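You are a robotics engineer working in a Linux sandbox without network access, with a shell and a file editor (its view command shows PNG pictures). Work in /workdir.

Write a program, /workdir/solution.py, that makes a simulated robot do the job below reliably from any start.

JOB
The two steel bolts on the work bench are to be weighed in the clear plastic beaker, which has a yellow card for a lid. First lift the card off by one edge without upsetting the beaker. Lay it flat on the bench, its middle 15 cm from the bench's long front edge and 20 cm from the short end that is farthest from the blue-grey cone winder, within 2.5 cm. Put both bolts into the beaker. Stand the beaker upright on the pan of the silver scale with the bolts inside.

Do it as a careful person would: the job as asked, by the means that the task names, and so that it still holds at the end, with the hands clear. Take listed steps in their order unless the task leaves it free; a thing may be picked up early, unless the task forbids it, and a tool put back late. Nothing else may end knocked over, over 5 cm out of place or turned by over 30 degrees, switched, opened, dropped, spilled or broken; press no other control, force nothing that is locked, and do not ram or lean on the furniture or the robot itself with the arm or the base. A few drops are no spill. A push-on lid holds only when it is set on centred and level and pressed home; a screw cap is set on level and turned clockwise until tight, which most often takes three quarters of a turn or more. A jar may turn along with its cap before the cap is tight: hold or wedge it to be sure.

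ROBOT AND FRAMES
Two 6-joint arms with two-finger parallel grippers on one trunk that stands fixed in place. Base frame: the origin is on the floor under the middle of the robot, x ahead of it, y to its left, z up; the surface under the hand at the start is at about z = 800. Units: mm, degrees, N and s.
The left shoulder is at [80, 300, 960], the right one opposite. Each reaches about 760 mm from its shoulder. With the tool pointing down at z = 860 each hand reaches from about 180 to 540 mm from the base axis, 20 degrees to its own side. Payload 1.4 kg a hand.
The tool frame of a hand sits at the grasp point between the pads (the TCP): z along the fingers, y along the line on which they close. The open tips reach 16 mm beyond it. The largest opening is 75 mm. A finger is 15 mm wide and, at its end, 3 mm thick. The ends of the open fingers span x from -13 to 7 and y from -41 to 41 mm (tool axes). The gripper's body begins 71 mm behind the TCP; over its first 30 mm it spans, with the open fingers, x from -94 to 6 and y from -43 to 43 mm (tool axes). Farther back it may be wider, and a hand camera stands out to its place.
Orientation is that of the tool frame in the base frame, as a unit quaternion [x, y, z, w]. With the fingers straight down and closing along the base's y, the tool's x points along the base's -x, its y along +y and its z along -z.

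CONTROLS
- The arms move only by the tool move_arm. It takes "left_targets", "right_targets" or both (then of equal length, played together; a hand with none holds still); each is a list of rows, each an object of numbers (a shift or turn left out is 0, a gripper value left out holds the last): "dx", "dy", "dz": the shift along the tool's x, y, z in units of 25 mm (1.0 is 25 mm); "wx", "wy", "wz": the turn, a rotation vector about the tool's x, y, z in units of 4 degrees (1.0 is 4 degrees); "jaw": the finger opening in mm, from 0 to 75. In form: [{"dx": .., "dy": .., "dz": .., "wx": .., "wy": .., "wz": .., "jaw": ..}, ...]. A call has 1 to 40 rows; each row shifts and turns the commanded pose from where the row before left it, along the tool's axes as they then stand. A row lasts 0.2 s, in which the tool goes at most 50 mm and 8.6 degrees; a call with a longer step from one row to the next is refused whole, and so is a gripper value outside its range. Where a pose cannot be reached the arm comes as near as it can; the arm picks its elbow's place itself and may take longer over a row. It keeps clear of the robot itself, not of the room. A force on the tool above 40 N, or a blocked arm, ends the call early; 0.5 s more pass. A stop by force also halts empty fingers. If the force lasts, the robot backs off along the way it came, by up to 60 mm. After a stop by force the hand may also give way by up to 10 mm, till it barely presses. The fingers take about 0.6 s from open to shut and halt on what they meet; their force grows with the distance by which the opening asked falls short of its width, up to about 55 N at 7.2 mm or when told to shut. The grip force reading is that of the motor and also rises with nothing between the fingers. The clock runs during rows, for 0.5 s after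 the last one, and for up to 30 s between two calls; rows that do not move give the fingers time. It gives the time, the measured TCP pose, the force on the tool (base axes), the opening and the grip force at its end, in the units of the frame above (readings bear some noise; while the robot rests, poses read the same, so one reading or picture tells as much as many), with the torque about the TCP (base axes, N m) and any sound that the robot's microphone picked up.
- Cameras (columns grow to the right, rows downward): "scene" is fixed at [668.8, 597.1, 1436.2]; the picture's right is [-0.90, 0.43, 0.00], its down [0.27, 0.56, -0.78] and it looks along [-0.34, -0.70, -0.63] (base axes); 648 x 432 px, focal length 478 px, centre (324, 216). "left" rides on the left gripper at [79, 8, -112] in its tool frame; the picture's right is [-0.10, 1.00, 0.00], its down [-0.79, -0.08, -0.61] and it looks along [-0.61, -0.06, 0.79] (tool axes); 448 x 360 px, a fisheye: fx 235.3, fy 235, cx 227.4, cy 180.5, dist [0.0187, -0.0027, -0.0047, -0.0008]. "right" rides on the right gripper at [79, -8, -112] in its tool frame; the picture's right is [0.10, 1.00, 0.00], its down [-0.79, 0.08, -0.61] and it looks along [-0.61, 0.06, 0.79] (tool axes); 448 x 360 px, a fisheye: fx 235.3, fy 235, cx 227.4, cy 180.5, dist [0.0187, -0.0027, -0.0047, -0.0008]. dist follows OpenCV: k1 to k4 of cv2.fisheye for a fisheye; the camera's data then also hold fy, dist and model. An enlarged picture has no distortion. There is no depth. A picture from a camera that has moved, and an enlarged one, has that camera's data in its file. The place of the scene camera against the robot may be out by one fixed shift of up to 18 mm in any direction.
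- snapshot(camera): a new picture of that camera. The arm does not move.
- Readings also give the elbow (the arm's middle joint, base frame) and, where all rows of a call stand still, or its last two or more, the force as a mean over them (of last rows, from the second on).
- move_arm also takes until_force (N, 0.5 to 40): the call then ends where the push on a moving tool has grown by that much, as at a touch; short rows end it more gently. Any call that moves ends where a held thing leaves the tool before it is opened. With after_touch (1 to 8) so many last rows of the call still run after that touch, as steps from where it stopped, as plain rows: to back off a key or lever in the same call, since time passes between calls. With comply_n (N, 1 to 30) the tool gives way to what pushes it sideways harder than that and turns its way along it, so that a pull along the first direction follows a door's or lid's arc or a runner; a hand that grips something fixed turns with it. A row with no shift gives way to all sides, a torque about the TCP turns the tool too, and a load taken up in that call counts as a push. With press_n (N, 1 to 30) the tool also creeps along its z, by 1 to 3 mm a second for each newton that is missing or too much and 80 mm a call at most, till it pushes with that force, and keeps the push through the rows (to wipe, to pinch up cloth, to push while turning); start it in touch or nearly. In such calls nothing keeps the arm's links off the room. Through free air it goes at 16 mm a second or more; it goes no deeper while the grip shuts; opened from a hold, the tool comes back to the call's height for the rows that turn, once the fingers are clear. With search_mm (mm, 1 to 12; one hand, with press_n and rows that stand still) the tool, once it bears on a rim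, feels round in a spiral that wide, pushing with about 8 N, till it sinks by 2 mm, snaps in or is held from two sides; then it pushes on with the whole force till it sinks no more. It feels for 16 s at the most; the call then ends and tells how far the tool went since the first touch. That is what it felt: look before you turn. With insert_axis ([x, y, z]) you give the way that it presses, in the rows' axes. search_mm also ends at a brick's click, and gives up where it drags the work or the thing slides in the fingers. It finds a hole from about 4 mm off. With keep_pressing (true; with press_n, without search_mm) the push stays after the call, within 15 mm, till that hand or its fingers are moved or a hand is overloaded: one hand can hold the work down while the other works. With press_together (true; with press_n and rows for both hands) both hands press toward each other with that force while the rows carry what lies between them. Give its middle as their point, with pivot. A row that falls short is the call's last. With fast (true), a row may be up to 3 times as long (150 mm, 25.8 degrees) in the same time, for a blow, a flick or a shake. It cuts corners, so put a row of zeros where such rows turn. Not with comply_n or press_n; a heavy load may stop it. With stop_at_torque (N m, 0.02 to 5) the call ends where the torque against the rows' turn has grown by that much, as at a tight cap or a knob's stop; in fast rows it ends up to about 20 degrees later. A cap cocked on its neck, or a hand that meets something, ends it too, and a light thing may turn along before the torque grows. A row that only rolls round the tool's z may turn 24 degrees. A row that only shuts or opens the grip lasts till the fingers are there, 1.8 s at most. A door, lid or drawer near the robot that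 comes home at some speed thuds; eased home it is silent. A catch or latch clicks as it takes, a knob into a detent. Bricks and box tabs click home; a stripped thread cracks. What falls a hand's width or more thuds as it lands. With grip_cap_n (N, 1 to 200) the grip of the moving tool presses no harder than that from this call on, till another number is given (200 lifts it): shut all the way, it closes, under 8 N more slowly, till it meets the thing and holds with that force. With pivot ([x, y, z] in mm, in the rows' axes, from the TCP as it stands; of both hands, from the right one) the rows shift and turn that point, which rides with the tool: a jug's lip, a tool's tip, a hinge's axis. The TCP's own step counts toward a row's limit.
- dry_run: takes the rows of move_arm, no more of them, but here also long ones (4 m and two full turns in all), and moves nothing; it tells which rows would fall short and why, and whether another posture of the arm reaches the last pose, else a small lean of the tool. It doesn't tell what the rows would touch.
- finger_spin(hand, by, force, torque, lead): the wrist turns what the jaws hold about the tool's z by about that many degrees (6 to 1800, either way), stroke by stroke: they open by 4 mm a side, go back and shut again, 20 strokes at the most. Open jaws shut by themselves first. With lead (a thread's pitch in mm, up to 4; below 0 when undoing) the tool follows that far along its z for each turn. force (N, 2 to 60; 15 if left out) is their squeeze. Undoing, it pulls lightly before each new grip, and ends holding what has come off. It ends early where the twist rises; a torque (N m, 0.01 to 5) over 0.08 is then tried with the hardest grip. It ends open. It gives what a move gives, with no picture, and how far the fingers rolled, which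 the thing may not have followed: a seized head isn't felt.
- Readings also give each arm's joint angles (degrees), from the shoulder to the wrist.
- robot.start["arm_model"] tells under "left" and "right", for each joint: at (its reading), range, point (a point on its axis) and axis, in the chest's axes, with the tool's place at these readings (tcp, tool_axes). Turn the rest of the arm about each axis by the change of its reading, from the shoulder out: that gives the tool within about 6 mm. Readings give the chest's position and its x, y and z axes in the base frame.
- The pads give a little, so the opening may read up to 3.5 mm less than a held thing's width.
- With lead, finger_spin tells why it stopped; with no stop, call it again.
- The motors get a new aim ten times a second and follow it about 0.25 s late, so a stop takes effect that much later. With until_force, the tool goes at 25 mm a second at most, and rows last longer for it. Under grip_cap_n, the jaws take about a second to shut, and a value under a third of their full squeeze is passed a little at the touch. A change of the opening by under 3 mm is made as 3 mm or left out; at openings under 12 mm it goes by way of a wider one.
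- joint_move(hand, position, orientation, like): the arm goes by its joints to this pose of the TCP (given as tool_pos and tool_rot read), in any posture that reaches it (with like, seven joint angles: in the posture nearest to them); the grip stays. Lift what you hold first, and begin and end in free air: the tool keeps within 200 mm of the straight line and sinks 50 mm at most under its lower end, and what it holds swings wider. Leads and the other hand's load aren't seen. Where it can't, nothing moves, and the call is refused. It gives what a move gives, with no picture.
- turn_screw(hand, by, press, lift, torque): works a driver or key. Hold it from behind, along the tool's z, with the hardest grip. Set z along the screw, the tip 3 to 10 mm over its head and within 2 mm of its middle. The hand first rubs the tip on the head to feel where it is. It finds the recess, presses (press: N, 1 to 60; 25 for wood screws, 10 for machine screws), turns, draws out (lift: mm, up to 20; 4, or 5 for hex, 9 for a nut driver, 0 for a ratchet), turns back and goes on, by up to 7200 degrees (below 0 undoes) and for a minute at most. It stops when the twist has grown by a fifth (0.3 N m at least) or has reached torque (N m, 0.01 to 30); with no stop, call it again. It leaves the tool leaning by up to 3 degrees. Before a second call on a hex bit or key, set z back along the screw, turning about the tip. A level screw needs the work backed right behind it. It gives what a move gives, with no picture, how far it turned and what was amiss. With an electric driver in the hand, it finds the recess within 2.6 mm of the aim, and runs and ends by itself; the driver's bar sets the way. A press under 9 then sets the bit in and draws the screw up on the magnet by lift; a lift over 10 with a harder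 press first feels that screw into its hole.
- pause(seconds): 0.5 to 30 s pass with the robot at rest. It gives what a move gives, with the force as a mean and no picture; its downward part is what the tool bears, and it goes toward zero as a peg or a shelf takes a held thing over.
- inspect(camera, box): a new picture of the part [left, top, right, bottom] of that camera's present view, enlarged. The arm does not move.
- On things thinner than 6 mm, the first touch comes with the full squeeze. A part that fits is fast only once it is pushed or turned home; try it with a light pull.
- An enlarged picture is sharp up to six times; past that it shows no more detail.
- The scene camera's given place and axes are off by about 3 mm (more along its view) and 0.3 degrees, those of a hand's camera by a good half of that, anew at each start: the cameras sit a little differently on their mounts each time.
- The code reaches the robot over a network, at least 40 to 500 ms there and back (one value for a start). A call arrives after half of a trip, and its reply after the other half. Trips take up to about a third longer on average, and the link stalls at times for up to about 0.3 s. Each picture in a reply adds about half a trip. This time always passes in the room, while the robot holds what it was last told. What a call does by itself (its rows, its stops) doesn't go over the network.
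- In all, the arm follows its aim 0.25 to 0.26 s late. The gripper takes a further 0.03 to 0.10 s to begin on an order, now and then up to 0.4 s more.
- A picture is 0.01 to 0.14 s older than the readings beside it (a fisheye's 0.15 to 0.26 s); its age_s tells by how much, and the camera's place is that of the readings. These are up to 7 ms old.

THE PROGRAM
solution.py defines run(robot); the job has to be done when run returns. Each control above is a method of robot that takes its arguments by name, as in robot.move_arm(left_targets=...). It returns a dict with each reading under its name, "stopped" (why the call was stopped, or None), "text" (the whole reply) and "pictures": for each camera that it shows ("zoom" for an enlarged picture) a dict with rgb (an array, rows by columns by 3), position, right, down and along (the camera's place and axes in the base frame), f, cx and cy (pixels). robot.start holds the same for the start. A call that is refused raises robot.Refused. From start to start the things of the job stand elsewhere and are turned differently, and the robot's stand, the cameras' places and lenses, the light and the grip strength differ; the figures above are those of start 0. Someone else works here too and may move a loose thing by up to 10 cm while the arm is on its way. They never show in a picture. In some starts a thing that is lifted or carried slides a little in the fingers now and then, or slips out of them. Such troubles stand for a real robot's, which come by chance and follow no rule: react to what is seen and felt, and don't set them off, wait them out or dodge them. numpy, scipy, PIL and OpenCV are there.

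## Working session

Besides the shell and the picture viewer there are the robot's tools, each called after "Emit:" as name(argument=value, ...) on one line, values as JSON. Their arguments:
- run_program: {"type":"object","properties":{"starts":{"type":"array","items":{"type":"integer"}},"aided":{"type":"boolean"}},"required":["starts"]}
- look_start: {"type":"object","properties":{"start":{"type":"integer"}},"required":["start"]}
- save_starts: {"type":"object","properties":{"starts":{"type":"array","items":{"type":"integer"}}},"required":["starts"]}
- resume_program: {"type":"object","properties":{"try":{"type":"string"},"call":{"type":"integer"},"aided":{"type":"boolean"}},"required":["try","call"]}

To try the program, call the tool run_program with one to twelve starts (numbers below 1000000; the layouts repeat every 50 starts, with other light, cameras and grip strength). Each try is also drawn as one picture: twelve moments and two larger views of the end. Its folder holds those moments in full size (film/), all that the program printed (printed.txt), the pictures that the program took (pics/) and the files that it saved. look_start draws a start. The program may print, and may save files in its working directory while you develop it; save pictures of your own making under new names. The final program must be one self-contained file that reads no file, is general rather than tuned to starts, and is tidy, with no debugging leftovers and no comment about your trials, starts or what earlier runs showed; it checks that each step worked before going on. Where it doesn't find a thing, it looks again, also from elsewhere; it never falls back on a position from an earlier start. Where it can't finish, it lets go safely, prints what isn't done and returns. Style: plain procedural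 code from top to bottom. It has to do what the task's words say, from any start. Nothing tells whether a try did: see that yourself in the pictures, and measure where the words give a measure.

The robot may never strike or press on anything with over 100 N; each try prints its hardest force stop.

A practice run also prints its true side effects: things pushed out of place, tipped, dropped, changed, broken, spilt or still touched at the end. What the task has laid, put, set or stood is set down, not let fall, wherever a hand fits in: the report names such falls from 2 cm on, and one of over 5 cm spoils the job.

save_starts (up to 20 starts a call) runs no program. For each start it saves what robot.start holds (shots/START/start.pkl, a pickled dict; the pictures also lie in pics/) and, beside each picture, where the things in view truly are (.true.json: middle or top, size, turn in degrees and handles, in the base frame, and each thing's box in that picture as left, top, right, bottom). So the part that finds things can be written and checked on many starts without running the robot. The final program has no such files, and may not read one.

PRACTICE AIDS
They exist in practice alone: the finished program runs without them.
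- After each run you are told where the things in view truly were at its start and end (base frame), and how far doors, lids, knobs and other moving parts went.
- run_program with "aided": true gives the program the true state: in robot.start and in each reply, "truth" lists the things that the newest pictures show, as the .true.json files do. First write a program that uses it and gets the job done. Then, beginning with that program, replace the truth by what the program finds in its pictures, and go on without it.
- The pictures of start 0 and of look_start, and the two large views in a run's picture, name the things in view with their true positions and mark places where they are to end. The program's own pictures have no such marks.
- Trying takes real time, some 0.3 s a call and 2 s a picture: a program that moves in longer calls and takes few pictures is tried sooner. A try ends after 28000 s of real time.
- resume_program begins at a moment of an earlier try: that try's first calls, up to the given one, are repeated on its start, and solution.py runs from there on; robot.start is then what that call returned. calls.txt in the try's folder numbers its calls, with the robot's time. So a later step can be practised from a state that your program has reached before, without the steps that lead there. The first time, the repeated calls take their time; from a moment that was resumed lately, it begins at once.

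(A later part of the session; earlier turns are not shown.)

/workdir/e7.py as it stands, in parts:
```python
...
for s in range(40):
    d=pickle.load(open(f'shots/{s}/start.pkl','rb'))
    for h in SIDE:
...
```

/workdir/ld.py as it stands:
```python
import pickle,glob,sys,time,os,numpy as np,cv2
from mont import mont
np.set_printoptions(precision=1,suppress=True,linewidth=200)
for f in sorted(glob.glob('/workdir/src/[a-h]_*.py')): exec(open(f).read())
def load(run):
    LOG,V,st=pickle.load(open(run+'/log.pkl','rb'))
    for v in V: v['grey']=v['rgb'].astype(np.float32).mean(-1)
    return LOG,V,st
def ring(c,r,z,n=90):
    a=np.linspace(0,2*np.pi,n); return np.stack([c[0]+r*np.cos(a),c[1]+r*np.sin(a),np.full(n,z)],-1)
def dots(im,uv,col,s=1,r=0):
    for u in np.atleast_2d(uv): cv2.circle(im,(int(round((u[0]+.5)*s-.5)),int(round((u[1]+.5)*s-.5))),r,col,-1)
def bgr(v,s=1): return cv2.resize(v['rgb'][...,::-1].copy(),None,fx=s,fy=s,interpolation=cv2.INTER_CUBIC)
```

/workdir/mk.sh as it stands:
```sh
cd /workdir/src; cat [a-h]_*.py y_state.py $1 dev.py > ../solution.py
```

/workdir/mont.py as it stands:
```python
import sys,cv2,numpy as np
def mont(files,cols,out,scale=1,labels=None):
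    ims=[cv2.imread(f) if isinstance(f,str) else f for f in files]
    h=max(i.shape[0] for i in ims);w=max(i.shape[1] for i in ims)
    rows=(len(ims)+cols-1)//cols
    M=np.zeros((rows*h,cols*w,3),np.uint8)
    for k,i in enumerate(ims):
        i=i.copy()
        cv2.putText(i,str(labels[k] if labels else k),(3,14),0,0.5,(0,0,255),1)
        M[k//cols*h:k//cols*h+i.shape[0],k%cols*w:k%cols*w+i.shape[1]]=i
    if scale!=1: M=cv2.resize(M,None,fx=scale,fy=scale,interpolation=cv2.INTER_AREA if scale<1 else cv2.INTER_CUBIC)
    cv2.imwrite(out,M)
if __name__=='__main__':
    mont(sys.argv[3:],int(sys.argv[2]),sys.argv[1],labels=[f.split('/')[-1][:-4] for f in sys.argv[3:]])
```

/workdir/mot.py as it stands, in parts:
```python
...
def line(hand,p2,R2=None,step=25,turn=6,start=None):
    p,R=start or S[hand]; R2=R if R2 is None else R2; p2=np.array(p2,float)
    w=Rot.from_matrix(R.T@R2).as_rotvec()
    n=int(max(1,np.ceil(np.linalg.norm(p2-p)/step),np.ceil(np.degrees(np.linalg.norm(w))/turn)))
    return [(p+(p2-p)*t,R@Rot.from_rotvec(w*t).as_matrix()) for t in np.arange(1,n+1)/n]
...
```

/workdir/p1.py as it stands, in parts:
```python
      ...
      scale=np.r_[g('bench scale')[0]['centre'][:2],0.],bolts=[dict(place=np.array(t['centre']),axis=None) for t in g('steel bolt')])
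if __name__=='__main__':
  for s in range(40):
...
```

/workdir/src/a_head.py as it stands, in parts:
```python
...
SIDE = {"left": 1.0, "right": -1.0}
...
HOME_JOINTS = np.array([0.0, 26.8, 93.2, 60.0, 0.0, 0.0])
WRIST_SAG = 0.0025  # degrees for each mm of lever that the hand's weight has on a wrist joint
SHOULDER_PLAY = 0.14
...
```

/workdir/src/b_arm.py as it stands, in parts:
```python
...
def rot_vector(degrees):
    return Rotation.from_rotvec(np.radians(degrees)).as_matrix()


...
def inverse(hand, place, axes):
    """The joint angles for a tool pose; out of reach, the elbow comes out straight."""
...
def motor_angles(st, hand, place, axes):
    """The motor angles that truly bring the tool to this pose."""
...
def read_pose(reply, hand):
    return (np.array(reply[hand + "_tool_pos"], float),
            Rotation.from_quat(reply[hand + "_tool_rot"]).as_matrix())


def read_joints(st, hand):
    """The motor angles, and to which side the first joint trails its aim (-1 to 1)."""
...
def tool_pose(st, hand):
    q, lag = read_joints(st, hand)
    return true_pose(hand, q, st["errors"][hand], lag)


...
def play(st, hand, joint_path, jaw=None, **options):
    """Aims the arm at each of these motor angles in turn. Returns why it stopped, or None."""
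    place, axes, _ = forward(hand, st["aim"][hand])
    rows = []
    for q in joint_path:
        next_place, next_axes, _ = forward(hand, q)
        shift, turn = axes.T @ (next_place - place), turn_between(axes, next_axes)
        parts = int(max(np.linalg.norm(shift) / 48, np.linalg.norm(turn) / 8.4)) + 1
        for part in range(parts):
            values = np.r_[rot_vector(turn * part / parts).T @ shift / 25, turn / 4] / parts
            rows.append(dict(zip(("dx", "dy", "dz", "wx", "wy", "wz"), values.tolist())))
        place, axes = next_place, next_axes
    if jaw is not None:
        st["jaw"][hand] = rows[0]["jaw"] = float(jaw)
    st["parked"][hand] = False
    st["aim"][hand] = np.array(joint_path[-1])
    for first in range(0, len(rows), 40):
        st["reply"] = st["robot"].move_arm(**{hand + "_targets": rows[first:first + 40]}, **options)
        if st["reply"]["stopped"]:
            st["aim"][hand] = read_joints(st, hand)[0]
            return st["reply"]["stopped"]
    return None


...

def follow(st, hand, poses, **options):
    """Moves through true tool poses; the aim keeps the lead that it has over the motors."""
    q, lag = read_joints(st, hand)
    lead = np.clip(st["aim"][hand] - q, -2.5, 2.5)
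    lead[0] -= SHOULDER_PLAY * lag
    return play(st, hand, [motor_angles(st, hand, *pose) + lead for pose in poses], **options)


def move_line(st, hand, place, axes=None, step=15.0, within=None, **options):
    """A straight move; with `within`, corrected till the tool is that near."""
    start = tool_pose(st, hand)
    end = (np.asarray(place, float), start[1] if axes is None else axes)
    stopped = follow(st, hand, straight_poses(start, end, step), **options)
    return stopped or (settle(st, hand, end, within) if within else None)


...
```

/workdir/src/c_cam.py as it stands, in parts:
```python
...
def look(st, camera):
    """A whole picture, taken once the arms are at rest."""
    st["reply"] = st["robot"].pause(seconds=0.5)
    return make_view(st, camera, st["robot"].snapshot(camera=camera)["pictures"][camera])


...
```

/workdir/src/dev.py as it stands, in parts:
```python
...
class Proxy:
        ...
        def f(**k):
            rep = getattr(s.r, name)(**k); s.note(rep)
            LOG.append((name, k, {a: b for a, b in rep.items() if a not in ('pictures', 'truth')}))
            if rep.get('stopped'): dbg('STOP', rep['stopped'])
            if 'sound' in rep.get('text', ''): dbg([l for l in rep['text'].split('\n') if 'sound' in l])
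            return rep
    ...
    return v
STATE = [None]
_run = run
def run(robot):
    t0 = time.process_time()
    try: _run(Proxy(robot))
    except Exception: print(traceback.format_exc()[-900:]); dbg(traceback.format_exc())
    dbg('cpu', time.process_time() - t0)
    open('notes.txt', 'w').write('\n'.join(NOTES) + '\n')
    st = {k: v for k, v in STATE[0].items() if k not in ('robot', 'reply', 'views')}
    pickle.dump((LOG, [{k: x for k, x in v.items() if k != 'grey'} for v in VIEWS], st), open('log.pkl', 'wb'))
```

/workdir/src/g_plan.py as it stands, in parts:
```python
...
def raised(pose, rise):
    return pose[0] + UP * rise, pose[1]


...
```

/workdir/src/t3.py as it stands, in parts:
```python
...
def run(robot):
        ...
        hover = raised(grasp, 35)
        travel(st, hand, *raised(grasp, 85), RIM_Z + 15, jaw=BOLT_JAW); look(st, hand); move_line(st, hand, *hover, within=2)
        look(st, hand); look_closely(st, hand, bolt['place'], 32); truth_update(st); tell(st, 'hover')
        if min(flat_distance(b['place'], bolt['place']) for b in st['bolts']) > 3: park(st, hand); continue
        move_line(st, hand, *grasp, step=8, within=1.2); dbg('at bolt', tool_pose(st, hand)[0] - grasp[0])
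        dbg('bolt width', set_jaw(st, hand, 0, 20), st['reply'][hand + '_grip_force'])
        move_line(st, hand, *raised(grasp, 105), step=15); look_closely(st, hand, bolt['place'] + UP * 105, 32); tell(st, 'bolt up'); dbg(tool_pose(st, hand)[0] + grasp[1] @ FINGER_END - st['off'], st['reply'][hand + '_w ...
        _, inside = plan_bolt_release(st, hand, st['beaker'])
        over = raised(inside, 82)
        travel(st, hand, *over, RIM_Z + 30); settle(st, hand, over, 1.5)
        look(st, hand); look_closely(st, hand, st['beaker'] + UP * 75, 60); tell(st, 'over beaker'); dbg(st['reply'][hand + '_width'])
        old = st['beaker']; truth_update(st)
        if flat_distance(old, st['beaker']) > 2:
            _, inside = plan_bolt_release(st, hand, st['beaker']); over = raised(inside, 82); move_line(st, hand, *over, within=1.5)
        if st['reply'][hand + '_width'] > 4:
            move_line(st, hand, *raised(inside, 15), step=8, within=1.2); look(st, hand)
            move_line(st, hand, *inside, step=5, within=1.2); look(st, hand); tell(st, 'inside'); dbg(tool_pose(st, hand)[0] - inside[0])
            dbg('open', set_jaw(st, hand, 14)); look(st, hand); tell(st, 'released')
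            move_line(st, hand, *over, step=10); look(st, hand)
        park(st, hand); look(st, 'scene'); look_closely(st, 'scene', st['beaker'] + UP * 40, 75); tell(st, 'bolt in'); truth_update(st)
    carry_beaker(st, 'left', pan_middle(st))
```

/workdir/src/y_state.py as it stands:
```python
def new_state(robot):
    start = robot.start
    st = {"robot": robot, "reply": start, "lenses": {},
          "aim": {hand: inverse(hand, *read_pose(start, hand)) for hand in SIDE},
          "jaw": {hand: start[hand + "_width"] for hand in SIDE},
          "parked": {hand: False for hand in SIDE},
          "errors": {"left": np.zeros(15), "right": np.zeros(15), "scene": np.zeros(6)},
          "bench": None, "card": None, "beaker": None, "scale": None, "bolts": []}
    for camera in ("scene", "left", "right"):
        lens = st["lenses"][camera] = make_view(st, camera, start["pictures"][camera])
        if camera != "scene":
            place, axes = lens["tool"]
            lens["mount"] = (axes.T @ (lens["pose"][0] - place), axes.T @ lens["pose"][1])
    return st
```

Emit:
run_program(starts=[0,2], aided=true)

```text
start 0: the program ran to its end; ended at 301 s after 260 calls; force stops 0; side effects: none; picture: runs/009_start0/film.png
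truly, at the start (base frame, mm): batch record card middle [489.0, -50.0, 886.0], turned 129.0 degrees; work bench top top [570.0, 350.0, 800.0], turned -90.0 degrees; steel bolt middle [479.0, 27.0, 813.0], turned -116.0 degrees; measuring beaker middle [489.0, -50.0, 843.0], turned 129.0 degrees; steel bolt middle [391.0, -37.0, 813.0], turned 98.0 degrees; bench scale pan top [558.0, 200.0, 818.0], turned -90.0 degrees; bench scale tare button middle [454.0, 145.0, 819.0], slid to -0.0 (shut 0.0, open 2.0); bench scale middle [540.0, 200.0, 809.0], turned -90.0 degrees; quilt swatch middle [710.0, 210.0, 808.0]; thickness gauge needle middle [726.0, 397.0, 935.0], turned to 298.8 degrees (shut -5.0, open 305.0); gauge plunger middle [760.0, 400.0, 983.0], slid to 49.8 (shut 0.0, open 50.0); nearly empty cone middle [710.0, 590.0, 884.0], turned 50.0 degrees
truly, at the end (base frame, mm): batch record card middle [499.0, -193.0, 801.0], turned 106.0 degrees; work bench top top [570.0, 350.0, 800.0], turned -90.0 degrees; steel bolt middle [575.0, 196.0, 838.0], turned -54.0 degrees; measuring beaker middle [558.0, 198.0, 861.0], turned 158.0 degrees; steel bolt middle [555.0, 192.0, 835.0], turned 106.0 degrees; bench scale pan top [558.0, 200.0, 818.0], turned -90.0 degrees; bench scale tare button middle [454.0, 145.0, 819.0], slid to -0.0 (shut 0.0, open 2.0); bench scale middle [540.0, 200.0, 809.0], turned -90.0 degrees
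truly, parts that move: bench scale tare button slides from 0 (shut) to 2 (open) mm: -0 at the start, -0 to -0 on the way, -0 at the end; thickness gauge needle turns from -5 (shut) to 305 (open) degrees: 298.8 at the start, 298.8 to 298.8 on the way, 298.8 at the end; gauge plunger slides from 0 (shut) to 50 (open) mm: 49.8 at the start, 49.8 to 49.8 on the way, 49.8 at the end; print button slides from 0 (shut) to 5 (open) mm: -0 at the start, -0 to -0 on the way, -0 at the end; printer lid turns from 0 (shut) to 105 (open) degrees: -0 at the start, -0 to -0 on the way, -0 at the end

start 2: the program ran to its end; ended at 411 s after 307 calls; force stops 0; side effects: none; picture: runs/009_start2/film.png
truly, at the start (base frame, mm): batch record card middle [609.0, 15.0, 886.0], turned -158.0 degrees; work bench top top [620.0, 350.0, 800.0], turned -90.0 degrees; steel bolt middle [451.0, -40.0, 813.0], turned 157.0 degrees; measuring beaker middle [609.0, 15.0, 843.0], turned -158.0 degrees; steel bolt middle [424.0, 106.0, 813.0], turned 38.0 degrees; bench scale pan top [608.0, 200.0, 818.0], turned -90.0 degrees; bench scale tare button middle [504.0, 145.0, 819.0], slid to -0.0 (shut 0.0, open 2.0); bench scale middle [590.0, 200.0, 809.0], turned -90.0 degrees; quilt swatch middle [760.0, 210.0, 808.0]; thickness gauge needle middle [776.0, 397.0, 935.0], turned to 298.8 degrees (shut -5.0, open 305.0); gauge plunger middle [810.0, 400.0, 983.0], slid to 49.8 (shut 0.0, open 50.0)
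truly, at the end (base frame, mm): batch record card middle [549.0, -210.0, 801.0], turned 133.0 degrees; work bench top top [620.0, 350.0, 800.0], turned -90.0 degrees; steel bolt middle [621.0, 197.0, 835.0], turned -156.0 degrees; measuring beaker middle [613.0, 198.0, 861.0], turned -140.0 degrees; steel bolt middle [605.0, 202.0, 835.0], turned 81.0 degrees; bench scale pan top [608.0, 200.0, 818.0], turned -90.0 degrees; bench scale tare button middle [504.0, 145.0, 819.0], slid to -0.0 (shut 0.0, open 2.0); bench scale middle [590.0, 200.0, 809.0], turned -90.0 degrees
truly, parts that move: bench scale tare button slides from 0 (shut) to 2 (open) mm: -0 at the start, -0 to -0 on the way, -0 at the end; thickness gauge needle turns from -5 (shut) to 305 (open) degrees: 298.8 at the start, 298.8 to 298.8 on the way, 298.8 at the end; gauge plunger slides from 0 (shut) to 50 (open) mm: 49.8 at the start, 49.8 to 49.8 on the way, 49.8 at the end; print button slides from 0 (shut) to 5 (open) mm: -0 at the start, -0 to -0 on the way, -0 at the end; printer lid turns from 0 (shut) to 105 (open) degrees: -0 at the start, -0 to -0 on the way, -0 at the end
```

```bash
cd /workdir; cut -c1-170 runs/009_start0/notes.txt | tail -n +6; echo; grep -E "beaker width|around|gripped|lifted|down|moved|STOP|sound|inside|releas" runs/009_start2/notes.txt | cut -c1-150
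```

```text
[44] right (26.0, 270)
[47] near card card [489 -50 886]/0 beaker [489 -50 843]/0 bolt [479  27 813]/0 bolt [391 -37 813]/0
[59] on [-0.   0.6  0.3]
[62] card width 1.6 30.0
[64] pinched card [489 -50 890]/1 beaker [489 -50 843]/0 bolt [479  27 813]/0 bolt [391 -37 813]/0
[67] lifted card [489 -50 908]/1 beaker [489 -50 843]/0 bolt [479  27 813]/0 bolt [391 -37 813]/0
[73] over goal card [ 492 -197  925]/23 beaker [489 -50 843]/0 bolt [479  27 813]/0 bolt [391 -37 813]/0
[73] width 1.6
[100] laid card [ 499 -193  801]/0 beaker [489 -50 843]/0 bolt [479  27 813]/0 bolt [391 -37 813]/0
[100] card off [9.  7.4]
[100] bolt right [392.6 -37.2 813. ] None
[112] hover card [ 499 -193  801]/0 beaker [489 -50 843]/0 bolt [479  27 813]/0 bolt [391 -37 813]/0
[120] at bolt [0.4 1.  0.5]
[121] bolt width 7.3 28.9
[124] bolt up card [ 499 -193  801]/0 beaker [489 -50 843]/0 bolt [479  27 813]/0 bolt [389 -38 912]/1
[124] [392.1 -39.  915.7] 7.3
[130] over beaker card [ 499 -193  801]/0 beaker [489 -50 843]/0 bolt [479  27 813]/0 bolt [489 -48 918]/11
[130] 7.3
[144] inside card [ 499 -193  801]/0 beaker [489 -50 843]/0 bolt [479  27 813]/0 bolt [491 -49 836]/11
[144] [-0.6  1.2 -0.5]
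[145] open 14.0
[147] released card [ 499 -193  801]/0 beaker [491 -49 843]/0 bolt [479  27 813]/0 bolt [488 -52 817]/0
[155] bolt in card [ 499 -193  801]/0 beaker [490 -49 843]/0 bolt [479  27 813]/0 bolt [487 -53 817]/0
[155] bolt left [480.6  26.8 813. ] None
[167] hover card [ 499 -193  801]/0 beaker [490 -49 843]/0 bolt [479  27 813]/0 bolt [487 -53 817]/0
[169] at bolt [ 0.3  0.4 -0.6]
[170] bolt width 7.3 36.5
[173] bolt up card [ 499 -193  801]/0 beaker [490 -49 843]/0 bolt [478  27 905]/2 bolt [487 -53 817]/0
[173] [478.   28.3 906.6] 7.3
[184] over beaker card [ 499 -193  801]/0 beaker [490 -49 843]/0 bolt [499 -58 918]/5 bolt [487 -53 817]/0
[184] 7.3
[202] inside card [ 499 -193  801]/0 beaker [491 -50 843]/0 bolt [498 -57 837]/6 bolt [485 -53 817]/0
[202] [-0.5 -1.2 -0.9]
[203] open 10.5
[205] released card [ 499 -193  801]/0 beaker [491 -50 843]/0 bolt [503 -61 820]/28 bolt [484 -54 817]/0
[213] bolt in card [ 499 -193  801]/0 beaker [489 -49 843]/0 bolt [503 -60 819]/26 bolt [483 -53 817]/0
[227] before beaker card [ 499 -193  801]/0 beaker [489 -49 843]/0 bolt [503 -60 819]/26 bolt [483 -53 817]/0
[235] around card [ 499 -193  801]/0 beaker [489 -49 843]/0 bolt [503 -60 819]/26 bolt [483 -53 817]/0
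[236] beaker width 68.3 11.3
[238] gripped card [ 499 -193  801]/0 beaker [489 -49 843]/0 bolt [503 -60 819]/25 bolt [483 -53 817]/0
[243] lifted card [ 499 -193  801]/0 beaker [485 -45 853]/3 bolt [497 -55 829]/28 bolt [478 -48 828]/3
[244] width 68.3
[246] over card [ 499 -193  801]/0 beaker [558 196 879]/1 bolt [575 192 856]/25 bolt [555 189 853]/1
[247] [4.2, -1.0, 0.5]
[249] [2.3, -0.4, 1.1]
[251] down card [ 499 -193  801]/0 beaker [558 198 862]/1 bolt [575 195 839]/25 bolt [555 192 837]/1
[260] beaker moved card [ 499 -193  801]/0 beaker [558 198 861]/0 bolt [575 196 838]/24 bolt [555 192 835]/0
[260] cpu 9.15

[61] lifted card [609  15 896]/1 beaker [609  15 843]/0 bolt [451 -40 813]/0 bolt [424 106 813]/0
[120] around card [ 549 -210  801]/0 beaker [609  15 843]/0 bolt [451 -40 813]/0 bolt [424 106 813]/0
[121] beaker width 67.5 9.8
[123] gripped card [ 549 -210  801]/0 beaker [610  16 843]/0 bolt [451 -40 813]/0 bolt [424 106 813]/0
[128] lifted card [ 549 -210  801]/0 beaker [604  19 856]/2 bolt [451 -40 813]/0 bolt [424 106 813]/0
[136] down card [ 549 -210  801]/0 beaker [504  38 844]/1 bolt [451 -40 813]/0 bolt [424 106 813]/0
[145] beaker moved card [ 549 -210  801]/0 beaker [505  37 843]/0 bolt [451 -40 813]/0 bolt [424 106 813]/0
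[185] inside card [ 549 -210  801]/0 beaker [505  37 843]/0 bolt [451 -40 813]/0 bolt [511  35 837]/0
[188] released card [ 549 -210  801]/0 beaker [507  37 843]/0 bolt [451 -40 813]/0 bolt [512  35 817]/0
[249] inside card [ 549 -210  801]/0 beaker [507  37 843]/0 bolt [516  32 842]/21 bolt [507  38 817]/0
[252] released card [ 549 -210  801]/0 beaker [509  36 843]/0 bolt [516  33 817]/0 bolt [503  43 817]/0
[277] around card [ 549 -210  801]/0 beaker [497  43 843]/0 bolt [504  40 817]/0 bolt [490  51 817]/0
[278] beaker width 67.2 8.9
[280] gripped card [ 549 -210  801]/0 beaker [497  43 843]/0 bolt [504  40 817]/0 bolt [490  51 817]/0
[285] lifted card [ 549 -210  801]/0 beaker [492  46 859]/2 bolt [498  43 833]/2 bolt [484  54 834]/2
[298] down card [ 549 -210  801]/0 beaker [612 198 862]/3 bolt [621 196 837]/3 bolt [605 202 836]/3
[307] beaker moved card [ 549 -210  801]/0 beaker [613 198 861]/0 bolt [621 197 835]/0 bolt [605 202 835]/0
```

View /workdir/runs/009_start0/film.png

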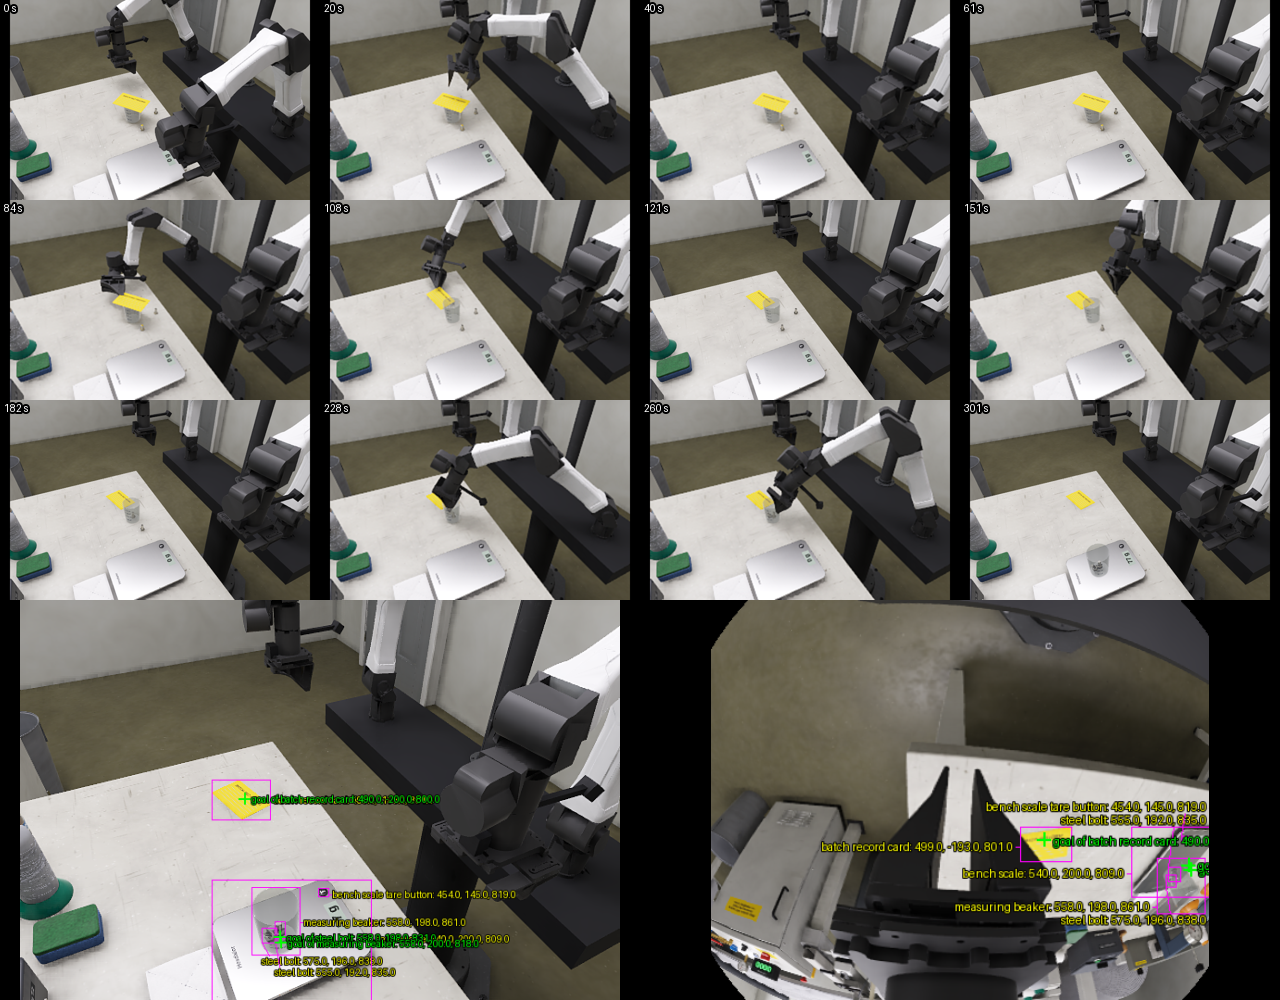

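```bash
cd /workdir; grep -E "^\[(24[0-9]|25[0-9]|26[0-9]|27[0-9])\]" runs/009_start2/notes.txt | cut -c1-150; cat > f1.py <<'EOF'
from ld import *
import matplotlib; matplotlib.use('Agg'); import matplotlib.pyplot as plt
def series(run):
    LOG,V,st=load(run); s=int(run.split('start')[-1]); start=pickle.load(open(f'shots/{s}/start.pkl','rb'))
    out={h:[] for h in SIDE}; cmd={h:read_pose(start,h) for h in SIDE}
    for i,(n,k,r) in enumerate(LOG):
        if n!='move_arm': continue
        for h in SIDE:
            rows=k.get(h+'_targets')
            if not rows: continue
            p,a=cmd[h]; qs=[inverse(h,p,a)]
            for w in rows:
                p=p+a@np.array([w['dx'],w['dy'],w['dz']])*25; a=a@rot_vector(np.array([w['wx'],w['wy'],w['wz']])*4); qs.append(inverse(h,p,a))
            cmd[h]=(p,a); out[h].append((i,qs[-1],inverse(h,*read_pose(r,h)),qs[-1]-qs[-2]))
    return out
if __name__=='__main__':
  fig,ax=plt.subplots(4,6,figsize=(16,10))
  for m,run in enumerate(sys.argv[1:]):
    o=series(run)
    for n,h in enumerate(SIDE):
        aim=np.array([x[1] for x in o[h]]); q=np.array([x[2] for x in o[h]]); d=np.array([x[3] for x in o[h]])
        dq=np.diff(q,axis=0); lead=(aim-q)[1:]
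        for j in range(6):
            c=np.where((np.abs(dq[:,j])<0.05),'k',np.where(d[1:,j]>0,'r','b'))
            xx=q[1:,1] if j==1 else q[1:,1]+q[1:,2] if j==2 else q[1:,1]+q[1:,2]+q[1:,3] if j==3 else q[1:,j]
            ax[2*m+n,j].scatter(xx,lead[:,j],c=c,s=8); ax[2*m+n,j].grid()
  plt.tight_layout(); plt.savefig('v/a.png',dpi=85)
EOF
python3 f1.py runs/009_start0 runs/009_start2
```

```text
[249] inside card [ 549 -210  801]/0 beaker [507  37 843]/0 bolt [516  32 842]/21 bolt [507  38 817]/0
[249] [ 3.1 -1.8  3.6]
[250] open 14.0
[252] released card [ 549 -210  801]/0 beaker [509  36 843]/0 bolt [516  33 817]/0 bolt [503  43 817]/0
[260] bolt in card [ 549 -210  801]/0 beaker [497  43 843]/0 bolt [504  40 817]/0 bolt [490  51 817]/0
[270] before beaker card [ 549 -210  801]/0 beaker [497  43 843]/0 bolt [504  40 817]/0 bolt [490  51 817]/0
[277] around card [ 549 -210  801]/0 beaker [497  43 843]/0 bolt [504  40 817]/0 bolt [490  51 817]/0
[278] beaker width 67.2 8.9Traceback (most recent call last):
  File "/workdir/f1.py", line 2, in <module>
    import matplotlib; matplotlib.use('Agg'); import matplotlib.pyplot as plt
    ^^^^^^^^^^^^^^^^^
ModuleNotFoundError: No module named 'matplotlib'
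```

View /workdir/v/a.png

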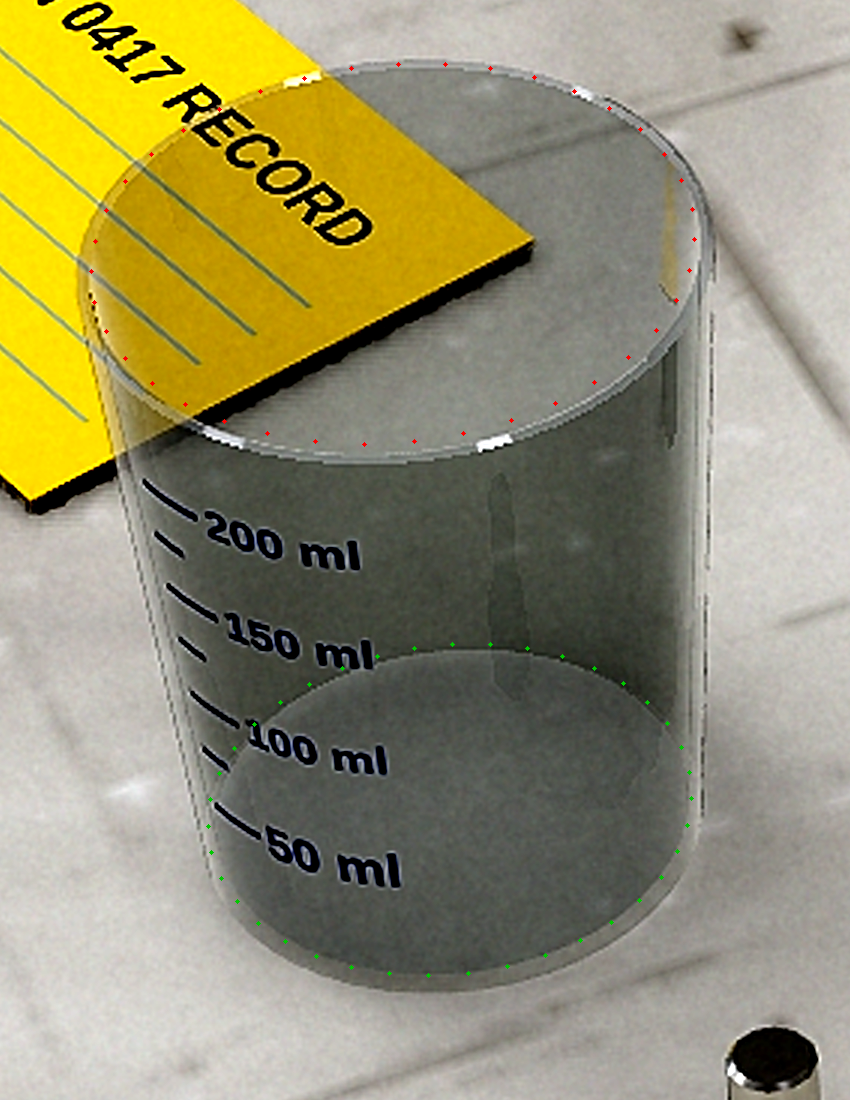

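```bash
cd /workdir; cat >> mont.py <<'EOF'
EOF
cat > plot.py <<'EOF'
import cv2,numpy as np
def scatter(x,y,c=None,w=250,h=200,title='',yl=None,line=False):
    im=np.full((h,w,3),255,np.uint8); x=np.asarray(x,float); y=np.asarray(y,float)
    x0,x1=x.min(),x.max()+1e-9; y0,y1=yl or (y.min(),y.max()+1e-9)
    P=lambda a,b:(int(28+(a-x0)/(x1-x0)*(w-34)),int(h-16-(b-y0)/(y1-y0)*(h-24)))
    for t in np.linspace(y0,y1,5): cv2.line(im,P(x0,t),P(x1,t),(215,215,215)); cv2.putText(im,'%.2g'%t,(0,P(x0,t)[1]+3),0,0.3,(0,0,0))
    cv2.putText(im,'%.0f..%.0f %s'%(x0,x1,title),(30,h-3),0,0.35,(0,0,0))
    for i in range(len(x)):
        cv2.circle(im,P(x[i],y[i]),2,(0,0,0) if c is None else c[i],-1)
        if line and i: cv2.line(im,P(x[i-1],y[i-1]),P(x[i],y[i]),(150,150,150))
    return im
EOF
python3 - <<'EOF'
s=open('/workdir/f1.py').read()
s=s.replace("import matplotlib; matplotlib.use('Agg'); import matplotlib.pyplot as plt","from plot import scatter")
s=s.replace("fig,ax=plt.subplots(4,6,figsize=(16,10))","ims=[]")
s=s.replace("ax[2*m+n,j].scatter(xx,lead[:,j],c=c,s=8); ax[2*m+n,j].grid()","ims.append(scatter(xx,lead[:,j],[{'k':(0,0,0),'r':(0,0,255),'b':(255,0,0)}[k] for k in c],yl=(-2,2),title=h+str(j+1)))")
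s=s.replace("plt.tight_layout(); plt.savefig('v/a.png',dpi=85)","mont(ims,6,'v/a.png',labels=['']*99)")
open('/workdir/f1.py','w').write(s)
EOF
python3 f1.py runs/009_start0 runs/009_start2
```

```text
(no output)
```

View /workdir/v/a.png

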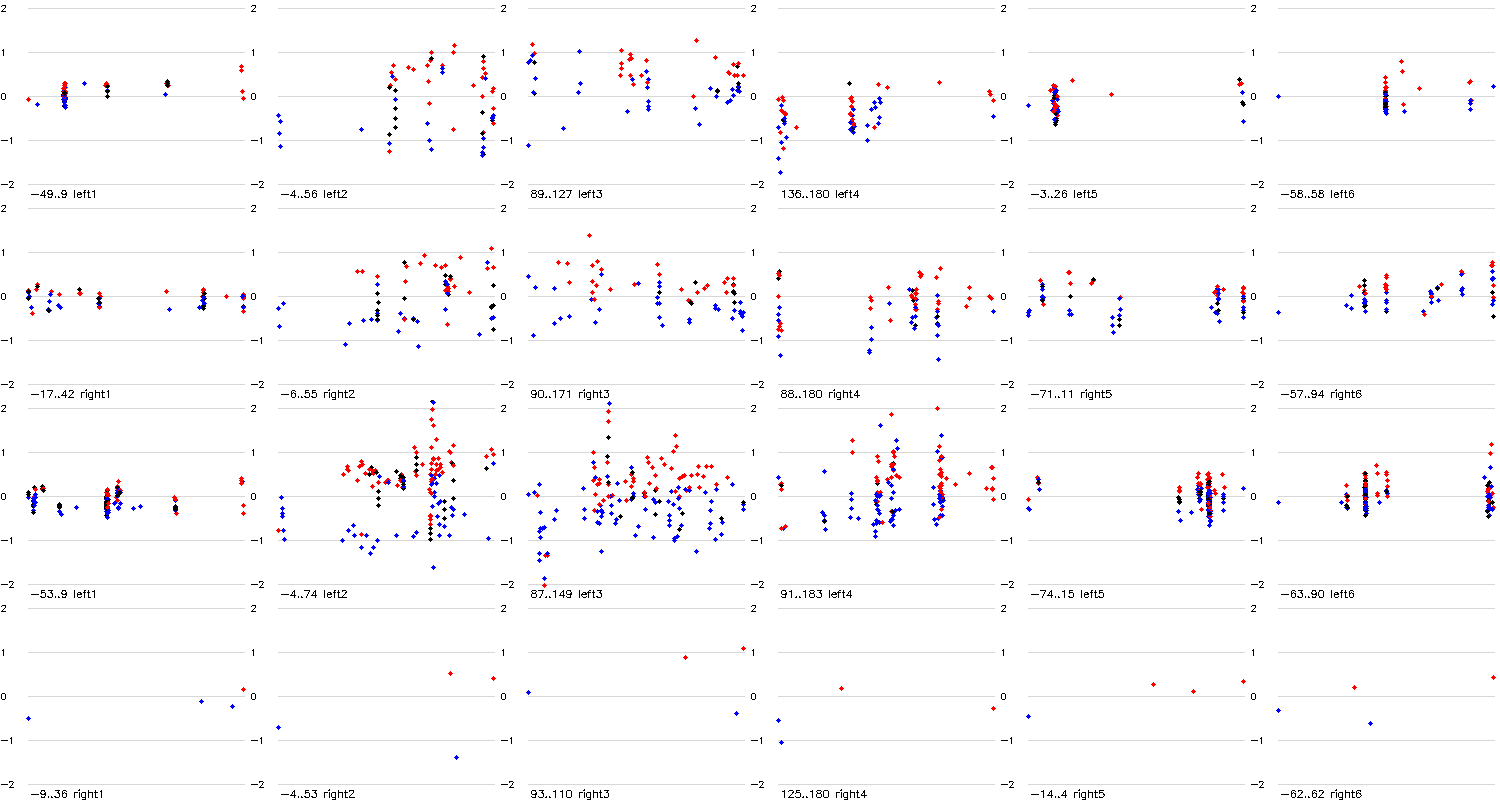

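```bash
cd /workdir; cat > f2.py <<'EOF'
from f1 import *
np.set_printoptions(precision=2)
for run in sys.argv[1:]:
  o=series(run)
  for h in SIDE:
    if len(o[h])<20: continue
    aim=np.array([x[1] for x in o[h]]); q=np.array([x[2] for x in o[h]]); d=np.array([x[3] for x in o[h]])[1:]
    dq=np.diff(q,axis=0); lead=(aim-q)[1:]
    for name,lo,hi in (('slow',0.02,1.0),('fast',1.0,99)):
      s=''
      for j in range(6):
        for sg in (1,-1):
            m=(dq[:,j]*sg>0.4)&(d[:,j]*sg>lo)&(d[:,j]*sg<hi)
            s+='%5.2f±%.2f(%2d) '%(np.median(lead[m,j]),1.48*np.median(np.abs(lead[m,j]-np.median(lead[m,j]))),m.sum()) if m.sum() else ' '*15
        s+='|'
      print(h[0],name,s)
o=series(sys.argv[-1])['left']
for a,b in zip(o,o[1:]):
    if 228<b[0]<260 or 276<b[0]<290: print(b[0],'daim',b[1]-a[1],'dq',b[2]-a[2],'lead',b[1]-b[2])
EOF
python3 f2.py runs/009_start0 runs/009_start2 | cut -c1-200
```

```text
l slow  0.24±0.00( 1) -0.11±0.13( 2) | 0.38±0.23( 5) -1.02±0.00( 1) | 0.54±0.38( 7) -0.00±0.29( 4) |-0.35±0.35(11) -0.47±0.33(10) | 0.10±0.07( 4) -0.12±0.02( 2) | 0.37±0.44( 4) -0.31±0.13( 3) |
l fast  0.28±0.43( 5) -0.02±0.21( 4) | 0.65±0.48(11) -0.81±0.36( 6) | 0.55±0.19(10) -0.08±0.76( 8) | 0.05±0.22( 5) -0.71±0.23( 6) | 0.26±0.00( 1)                | 0.18±0.19( 3) -0.18±0.25( 2) |
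r slow  0.05±0.05( 6) -0.32±0.08( 3) | 0.54±0.36( 8) -0.50±0.16( 7) | 0.21±0.41(10) -0.38±0.16(10) |-0.17±0.53(13) -0.39±0.49( 6) | 0.27±0.13( 6) -0.38±0.12( 6) | 0.13±0.21( 6) -0.08±0.33( 8) |
r fast  0.07±0.05( 2) -0.19±0.08( 4) | 0.63±0.10(10) -0.58±0.18( 9) | 0.29±0.20( 8) -0.51±0.23( 7) |-0.03±0.33(11) -0.73±0.53(12) | 0.17±0.16( 5) -0.46±0.20( 2) | 0.26±0.08( 3) -0.10±0.22( 7) |
l slow  0.13±0.22( 6) -0.27±0.06( 9) | 0.54±0.27(21) -0.90±0.40(11) | 0.43±0.34(22) -0.16±0.52(16) | 0.17±0.49(23) -0.32±0.36(24) | 0.29±0.22(10) -0.38±0.26(11) | 0.21±0.35(12) -0.10±0.25(12) |
l fast -0.00±0.42( 6) -0.29±0.09( 5) | 0.60±0.23(24) -0.74±0.39(14) | 0.32±0.50(21) -0.62±0.37(25) | 0.41±0.33(20) -0.38±0.37(23) | 0.48±0.00( 2) -0.30±0.00( 1) | 0.50±0.06( 5) -0.15±0.32( 5) |
229 daim [ -0.11  -2.67  20.84 -17.92  -0.17  -0.24] dq [ -0.32  -3.09  21.03 -17.9   -0.26  -0.53] lead [-0.28 -0.47 -0.18 -0.02 -0.32  0.  ]
230 daim [ 0.07  0.47 -0.51  0.14  0.03  0.27] dq [ 0.06 -0.06 -0.06 -0.1  -0.04  0.06] lead [-0.27  0.07 -0.64  0.22 -0.24  0.21]
231 daim [ 0.01  0.54 -0.45  0.24  0.07  0.2 ] dq [-0.    0.55 -1.52  0.96  0.04  0.24] lead [-0.25  0.06  0.43 -0.5  -0.21  0.17]
232 daim [ 0.02 -0.01  1.06 -0.72  0.03 -0.04] dq [ 0.03 -0.2   1.11 -1.16  0.06  0.02] lead [-0.27  0.25  0.38 -0.06 -0.24  0.11]
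233 daim [-0.02  0.19 -0.04  0.43 -0.03 -0.06] dq [-0.07  0.06  0.68 -0.11 -0.1  -0.08] lead [-0.22  0.38 -0.34  0.49 -0.17  0.13]
234 daim [ 0.05  0.13 -0.72  0.55  0.07  0.02] dq [ 0.02 -0.1   0.21  0.14 -0.04  0.03] lead [-0.2   0.61 -1.27  0.9  -0.06  0.11]
235 daim [ 0.03  0.23 -0.93  0.41  0.11 -0.02] dq [ 0.04  0.47 -1.86  1.14  0.06  0.03] lead [-0.21  0.37 -0.34  0.17 -0.01  0.07]
236 daim [-0.02 -0.24  0.93 -0.73  0.05 -0.04] dq [-0.   -0.14  0.32 -0.45  0.05  0.01] lead [-0.22  0.28  0.26 -0.12 -0.02  0.01]
239 daim [-0.01  0.33  3.22 -3.33 -0.01 -0.06] dq [ 0.05 -0.12  3.23 -4.45 -0.01 -0.12] lead [-0.29  0.73  0.26  1.   -0.02  0.06]
240 daim [-0.07  0.45  0.01  1.1   0.    0.06] dq [-0.15  0.07 -0.05  0.12 -0.09  0.09] lead [-0.2   1.11  0.31  1.98  0.08  0.03]
241 daim [ 0.09  0.38  0.06  0.98  0.1  -0.03] dq [ 0.04 -0.25  0.38 -0.05  0.15  0.01] lead [-0.15  1.74 -0.01  3.    0.03 -0.02]
242 daim [ 0.06  0.63 -0.32  0.52 -0.06 -0.05] dq [ 0.03  0.41 -0.78  0.88 -0.09  0.02] lead [-0.13  1.95  0.45  2.64  0.06 -0.09]
243 daim [ 0.03  0.22  0.46  0.    0.04 -0.07] dq [ 0.04  0.01  0.02 -0.03  0.01  0.04] lead [-0.13  2.16  0.89  2.68  0.09 -0.19]
244 daim [-0.01  0.2   0.44 -0.    0.02 -0.11] dq [ 0.05  0.05 -0.   -0.19  0.1   0.03] lead [-0.19  2.31  1.33  2.86  0.01 -0.33]
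245 daim [-0.07  0.15  0.44 -0.   -0.07 -0.14] dq [-0.02  0.    0.09 -0.09 -0.01 -0.01] lead [-0.24  2.46  1.69  2.95 -0.06 -0.45]
246 daim [-0.06  0.15  0.35  0.   -0.07 -0.12] dq [-0.04 -0.05  0.12 -0.06 -0.08 -0.4 ] lead [-0.26  2.66  1.92  3.02 -0.04 -0.18]
249 daim [0. 0. 0. 0. 0. 0.] dq [-0.01  0.54 -0.19  0.64 -0.07  0.09] lead [-0.25  2.12  2.11  2.38  0.03 -0.27]
252 daim [ -0.01   1.61 -21.92  20.28   0.09   0.18] dq [  0.11   3.19 -19.27  22.4    0.19   0.09] lead [-0.37  0.54 -0.53  0.26 -0.08 -0.18]
255 daim [ 39.17 -58.38  69.77   4.11  -0.3    8.85] dq [ 39.21 -56.85  68.25   4.19  -0.24   8.62] lead [-0.41 -0.98  0.99  0.17 -0.14  0.05]
277 daim [0. 0. 0. 0. 0. 0.] dq [-0.03  0.04 -0.11  0.12 -0.21 -0.22] lead [-0.28  0.54 -0.56  0.6  -0.19 -0.03]
280 daim [ 0.08 -2.8  -3.82  6.55  0.23 -0.1 ] dq [ 0.06 -1.09 -3.43  6.75  0.11 -0.04] lead [-0.27 -1.17 -0.94  0.41 -0.07 -0.09]
285 daim [ 19.6   10.12 -19.36   6.95  -0.16  -0.37] dq [ 19.37   8.73 -19.68   7.72  -0.19  -0.16] lead [-0.04  0.23 -0.62 -0.35 -0.03 -0.3 ]
286 daim [ 0.33  1.4   0.21 -0.66  0.04 -0.2 ] dq [ 0.36  1.29  0.05 -0.59  0.13 -0.2 ] lead [-0.08  0.34 -0.46 -0.43 -0.12 -0.29]
289 daim [-0.18  0.51  1.37 -1.67 -0.05  0.16] dq [-0.03  0.67  1.01 -1.43 -0.04 -0.15] lead [-0.23  0.18 -0.1  -0.67 -0.13  0.02]
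```

```bash
cd /workdir; python3 - <<'EOF'
s=open('src/b_arm.py').read()
old=s[s.index("def follow("):s.index("def move_line(")]
new='''def follow(st, hand, poses, **options):
    """Moves through true tool poses; each joint's aim leads by its friction, the way it turns."""
    q, lag = read_joints(st, hand)
    lead = np.clip(st["aim"][hand] - q, -2.2 * JOINT_FRICTION, 2.2 * JOINT_FRICTION)
    play_left = np.eye(6)[0] * SHOULDER_PLAY
    q, path = q + play_left * lag, []
    for pose in poses:
        wanted = motor_angles(st, hand, *pose)
        lead += (np.sign(wanted - q) * JOINT_FRICTION - lead) * (1 - np.exp(-np.abs(wanted - q) / 0.6))
        path.append(wanted + lead - play_left * np.tanh(-lead[0] / 0.1))
        q = wanted
    return play(st, hand, path, **options)


'''
s=s.replace(old,new); open('src/b_arm.py','w').write(s)
s=open('src/a_head.py').read()
s=s.replace("WRIST_SAG =","JOINT_FRICTION = np.array([0.17, 0.62, 0.38, 0.3, 0.27, 0.2])  # by which a joint trails its aim\nWRIST_SAG =")
open('src/a_head.py','w').write(s)
s=open('src/t3.py').read()
s=s.replace("        over = raised(inside, 82)\n        travel","        over = raised(inside, 82)\n        travel")
s=s.replace("            move_line(st, hand, *raised(inside, 15), step=8, within=1.2); look(st, hand)\n","            inside = raised(inside, 3 if len(st['bolts']) == 2 else 22)\n            move_line(st, hand, *raised(inside, 15), step=8, within=1.2); look(st, hand)\n")
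open('src/t3.py','w').write(s)
s=open('src/dev.py').read()
s=s.replace("STATE = [None]","""STATE = [None]
_follow = follow; FOLLOW = []
def follow(st, hand, poses, **k):
    a = tool_pose(st, hand)[0]; r = _follow(st, hand, poses, **k)
    FOLLOW.append((len(LOG), len(poses), poses[-1][0] - a, tool_pose(st, hand)[0] - poses[-1][0])); return r""").replace("st = {k: v for k, v in STATE","STATE[0]['follow'] = FOLLOW; st = {k: v for k, v in STATE")
open('src/dev.py','w').write(s)
EOF
sh mk.sh t3.py
```

```text
(no output)
```

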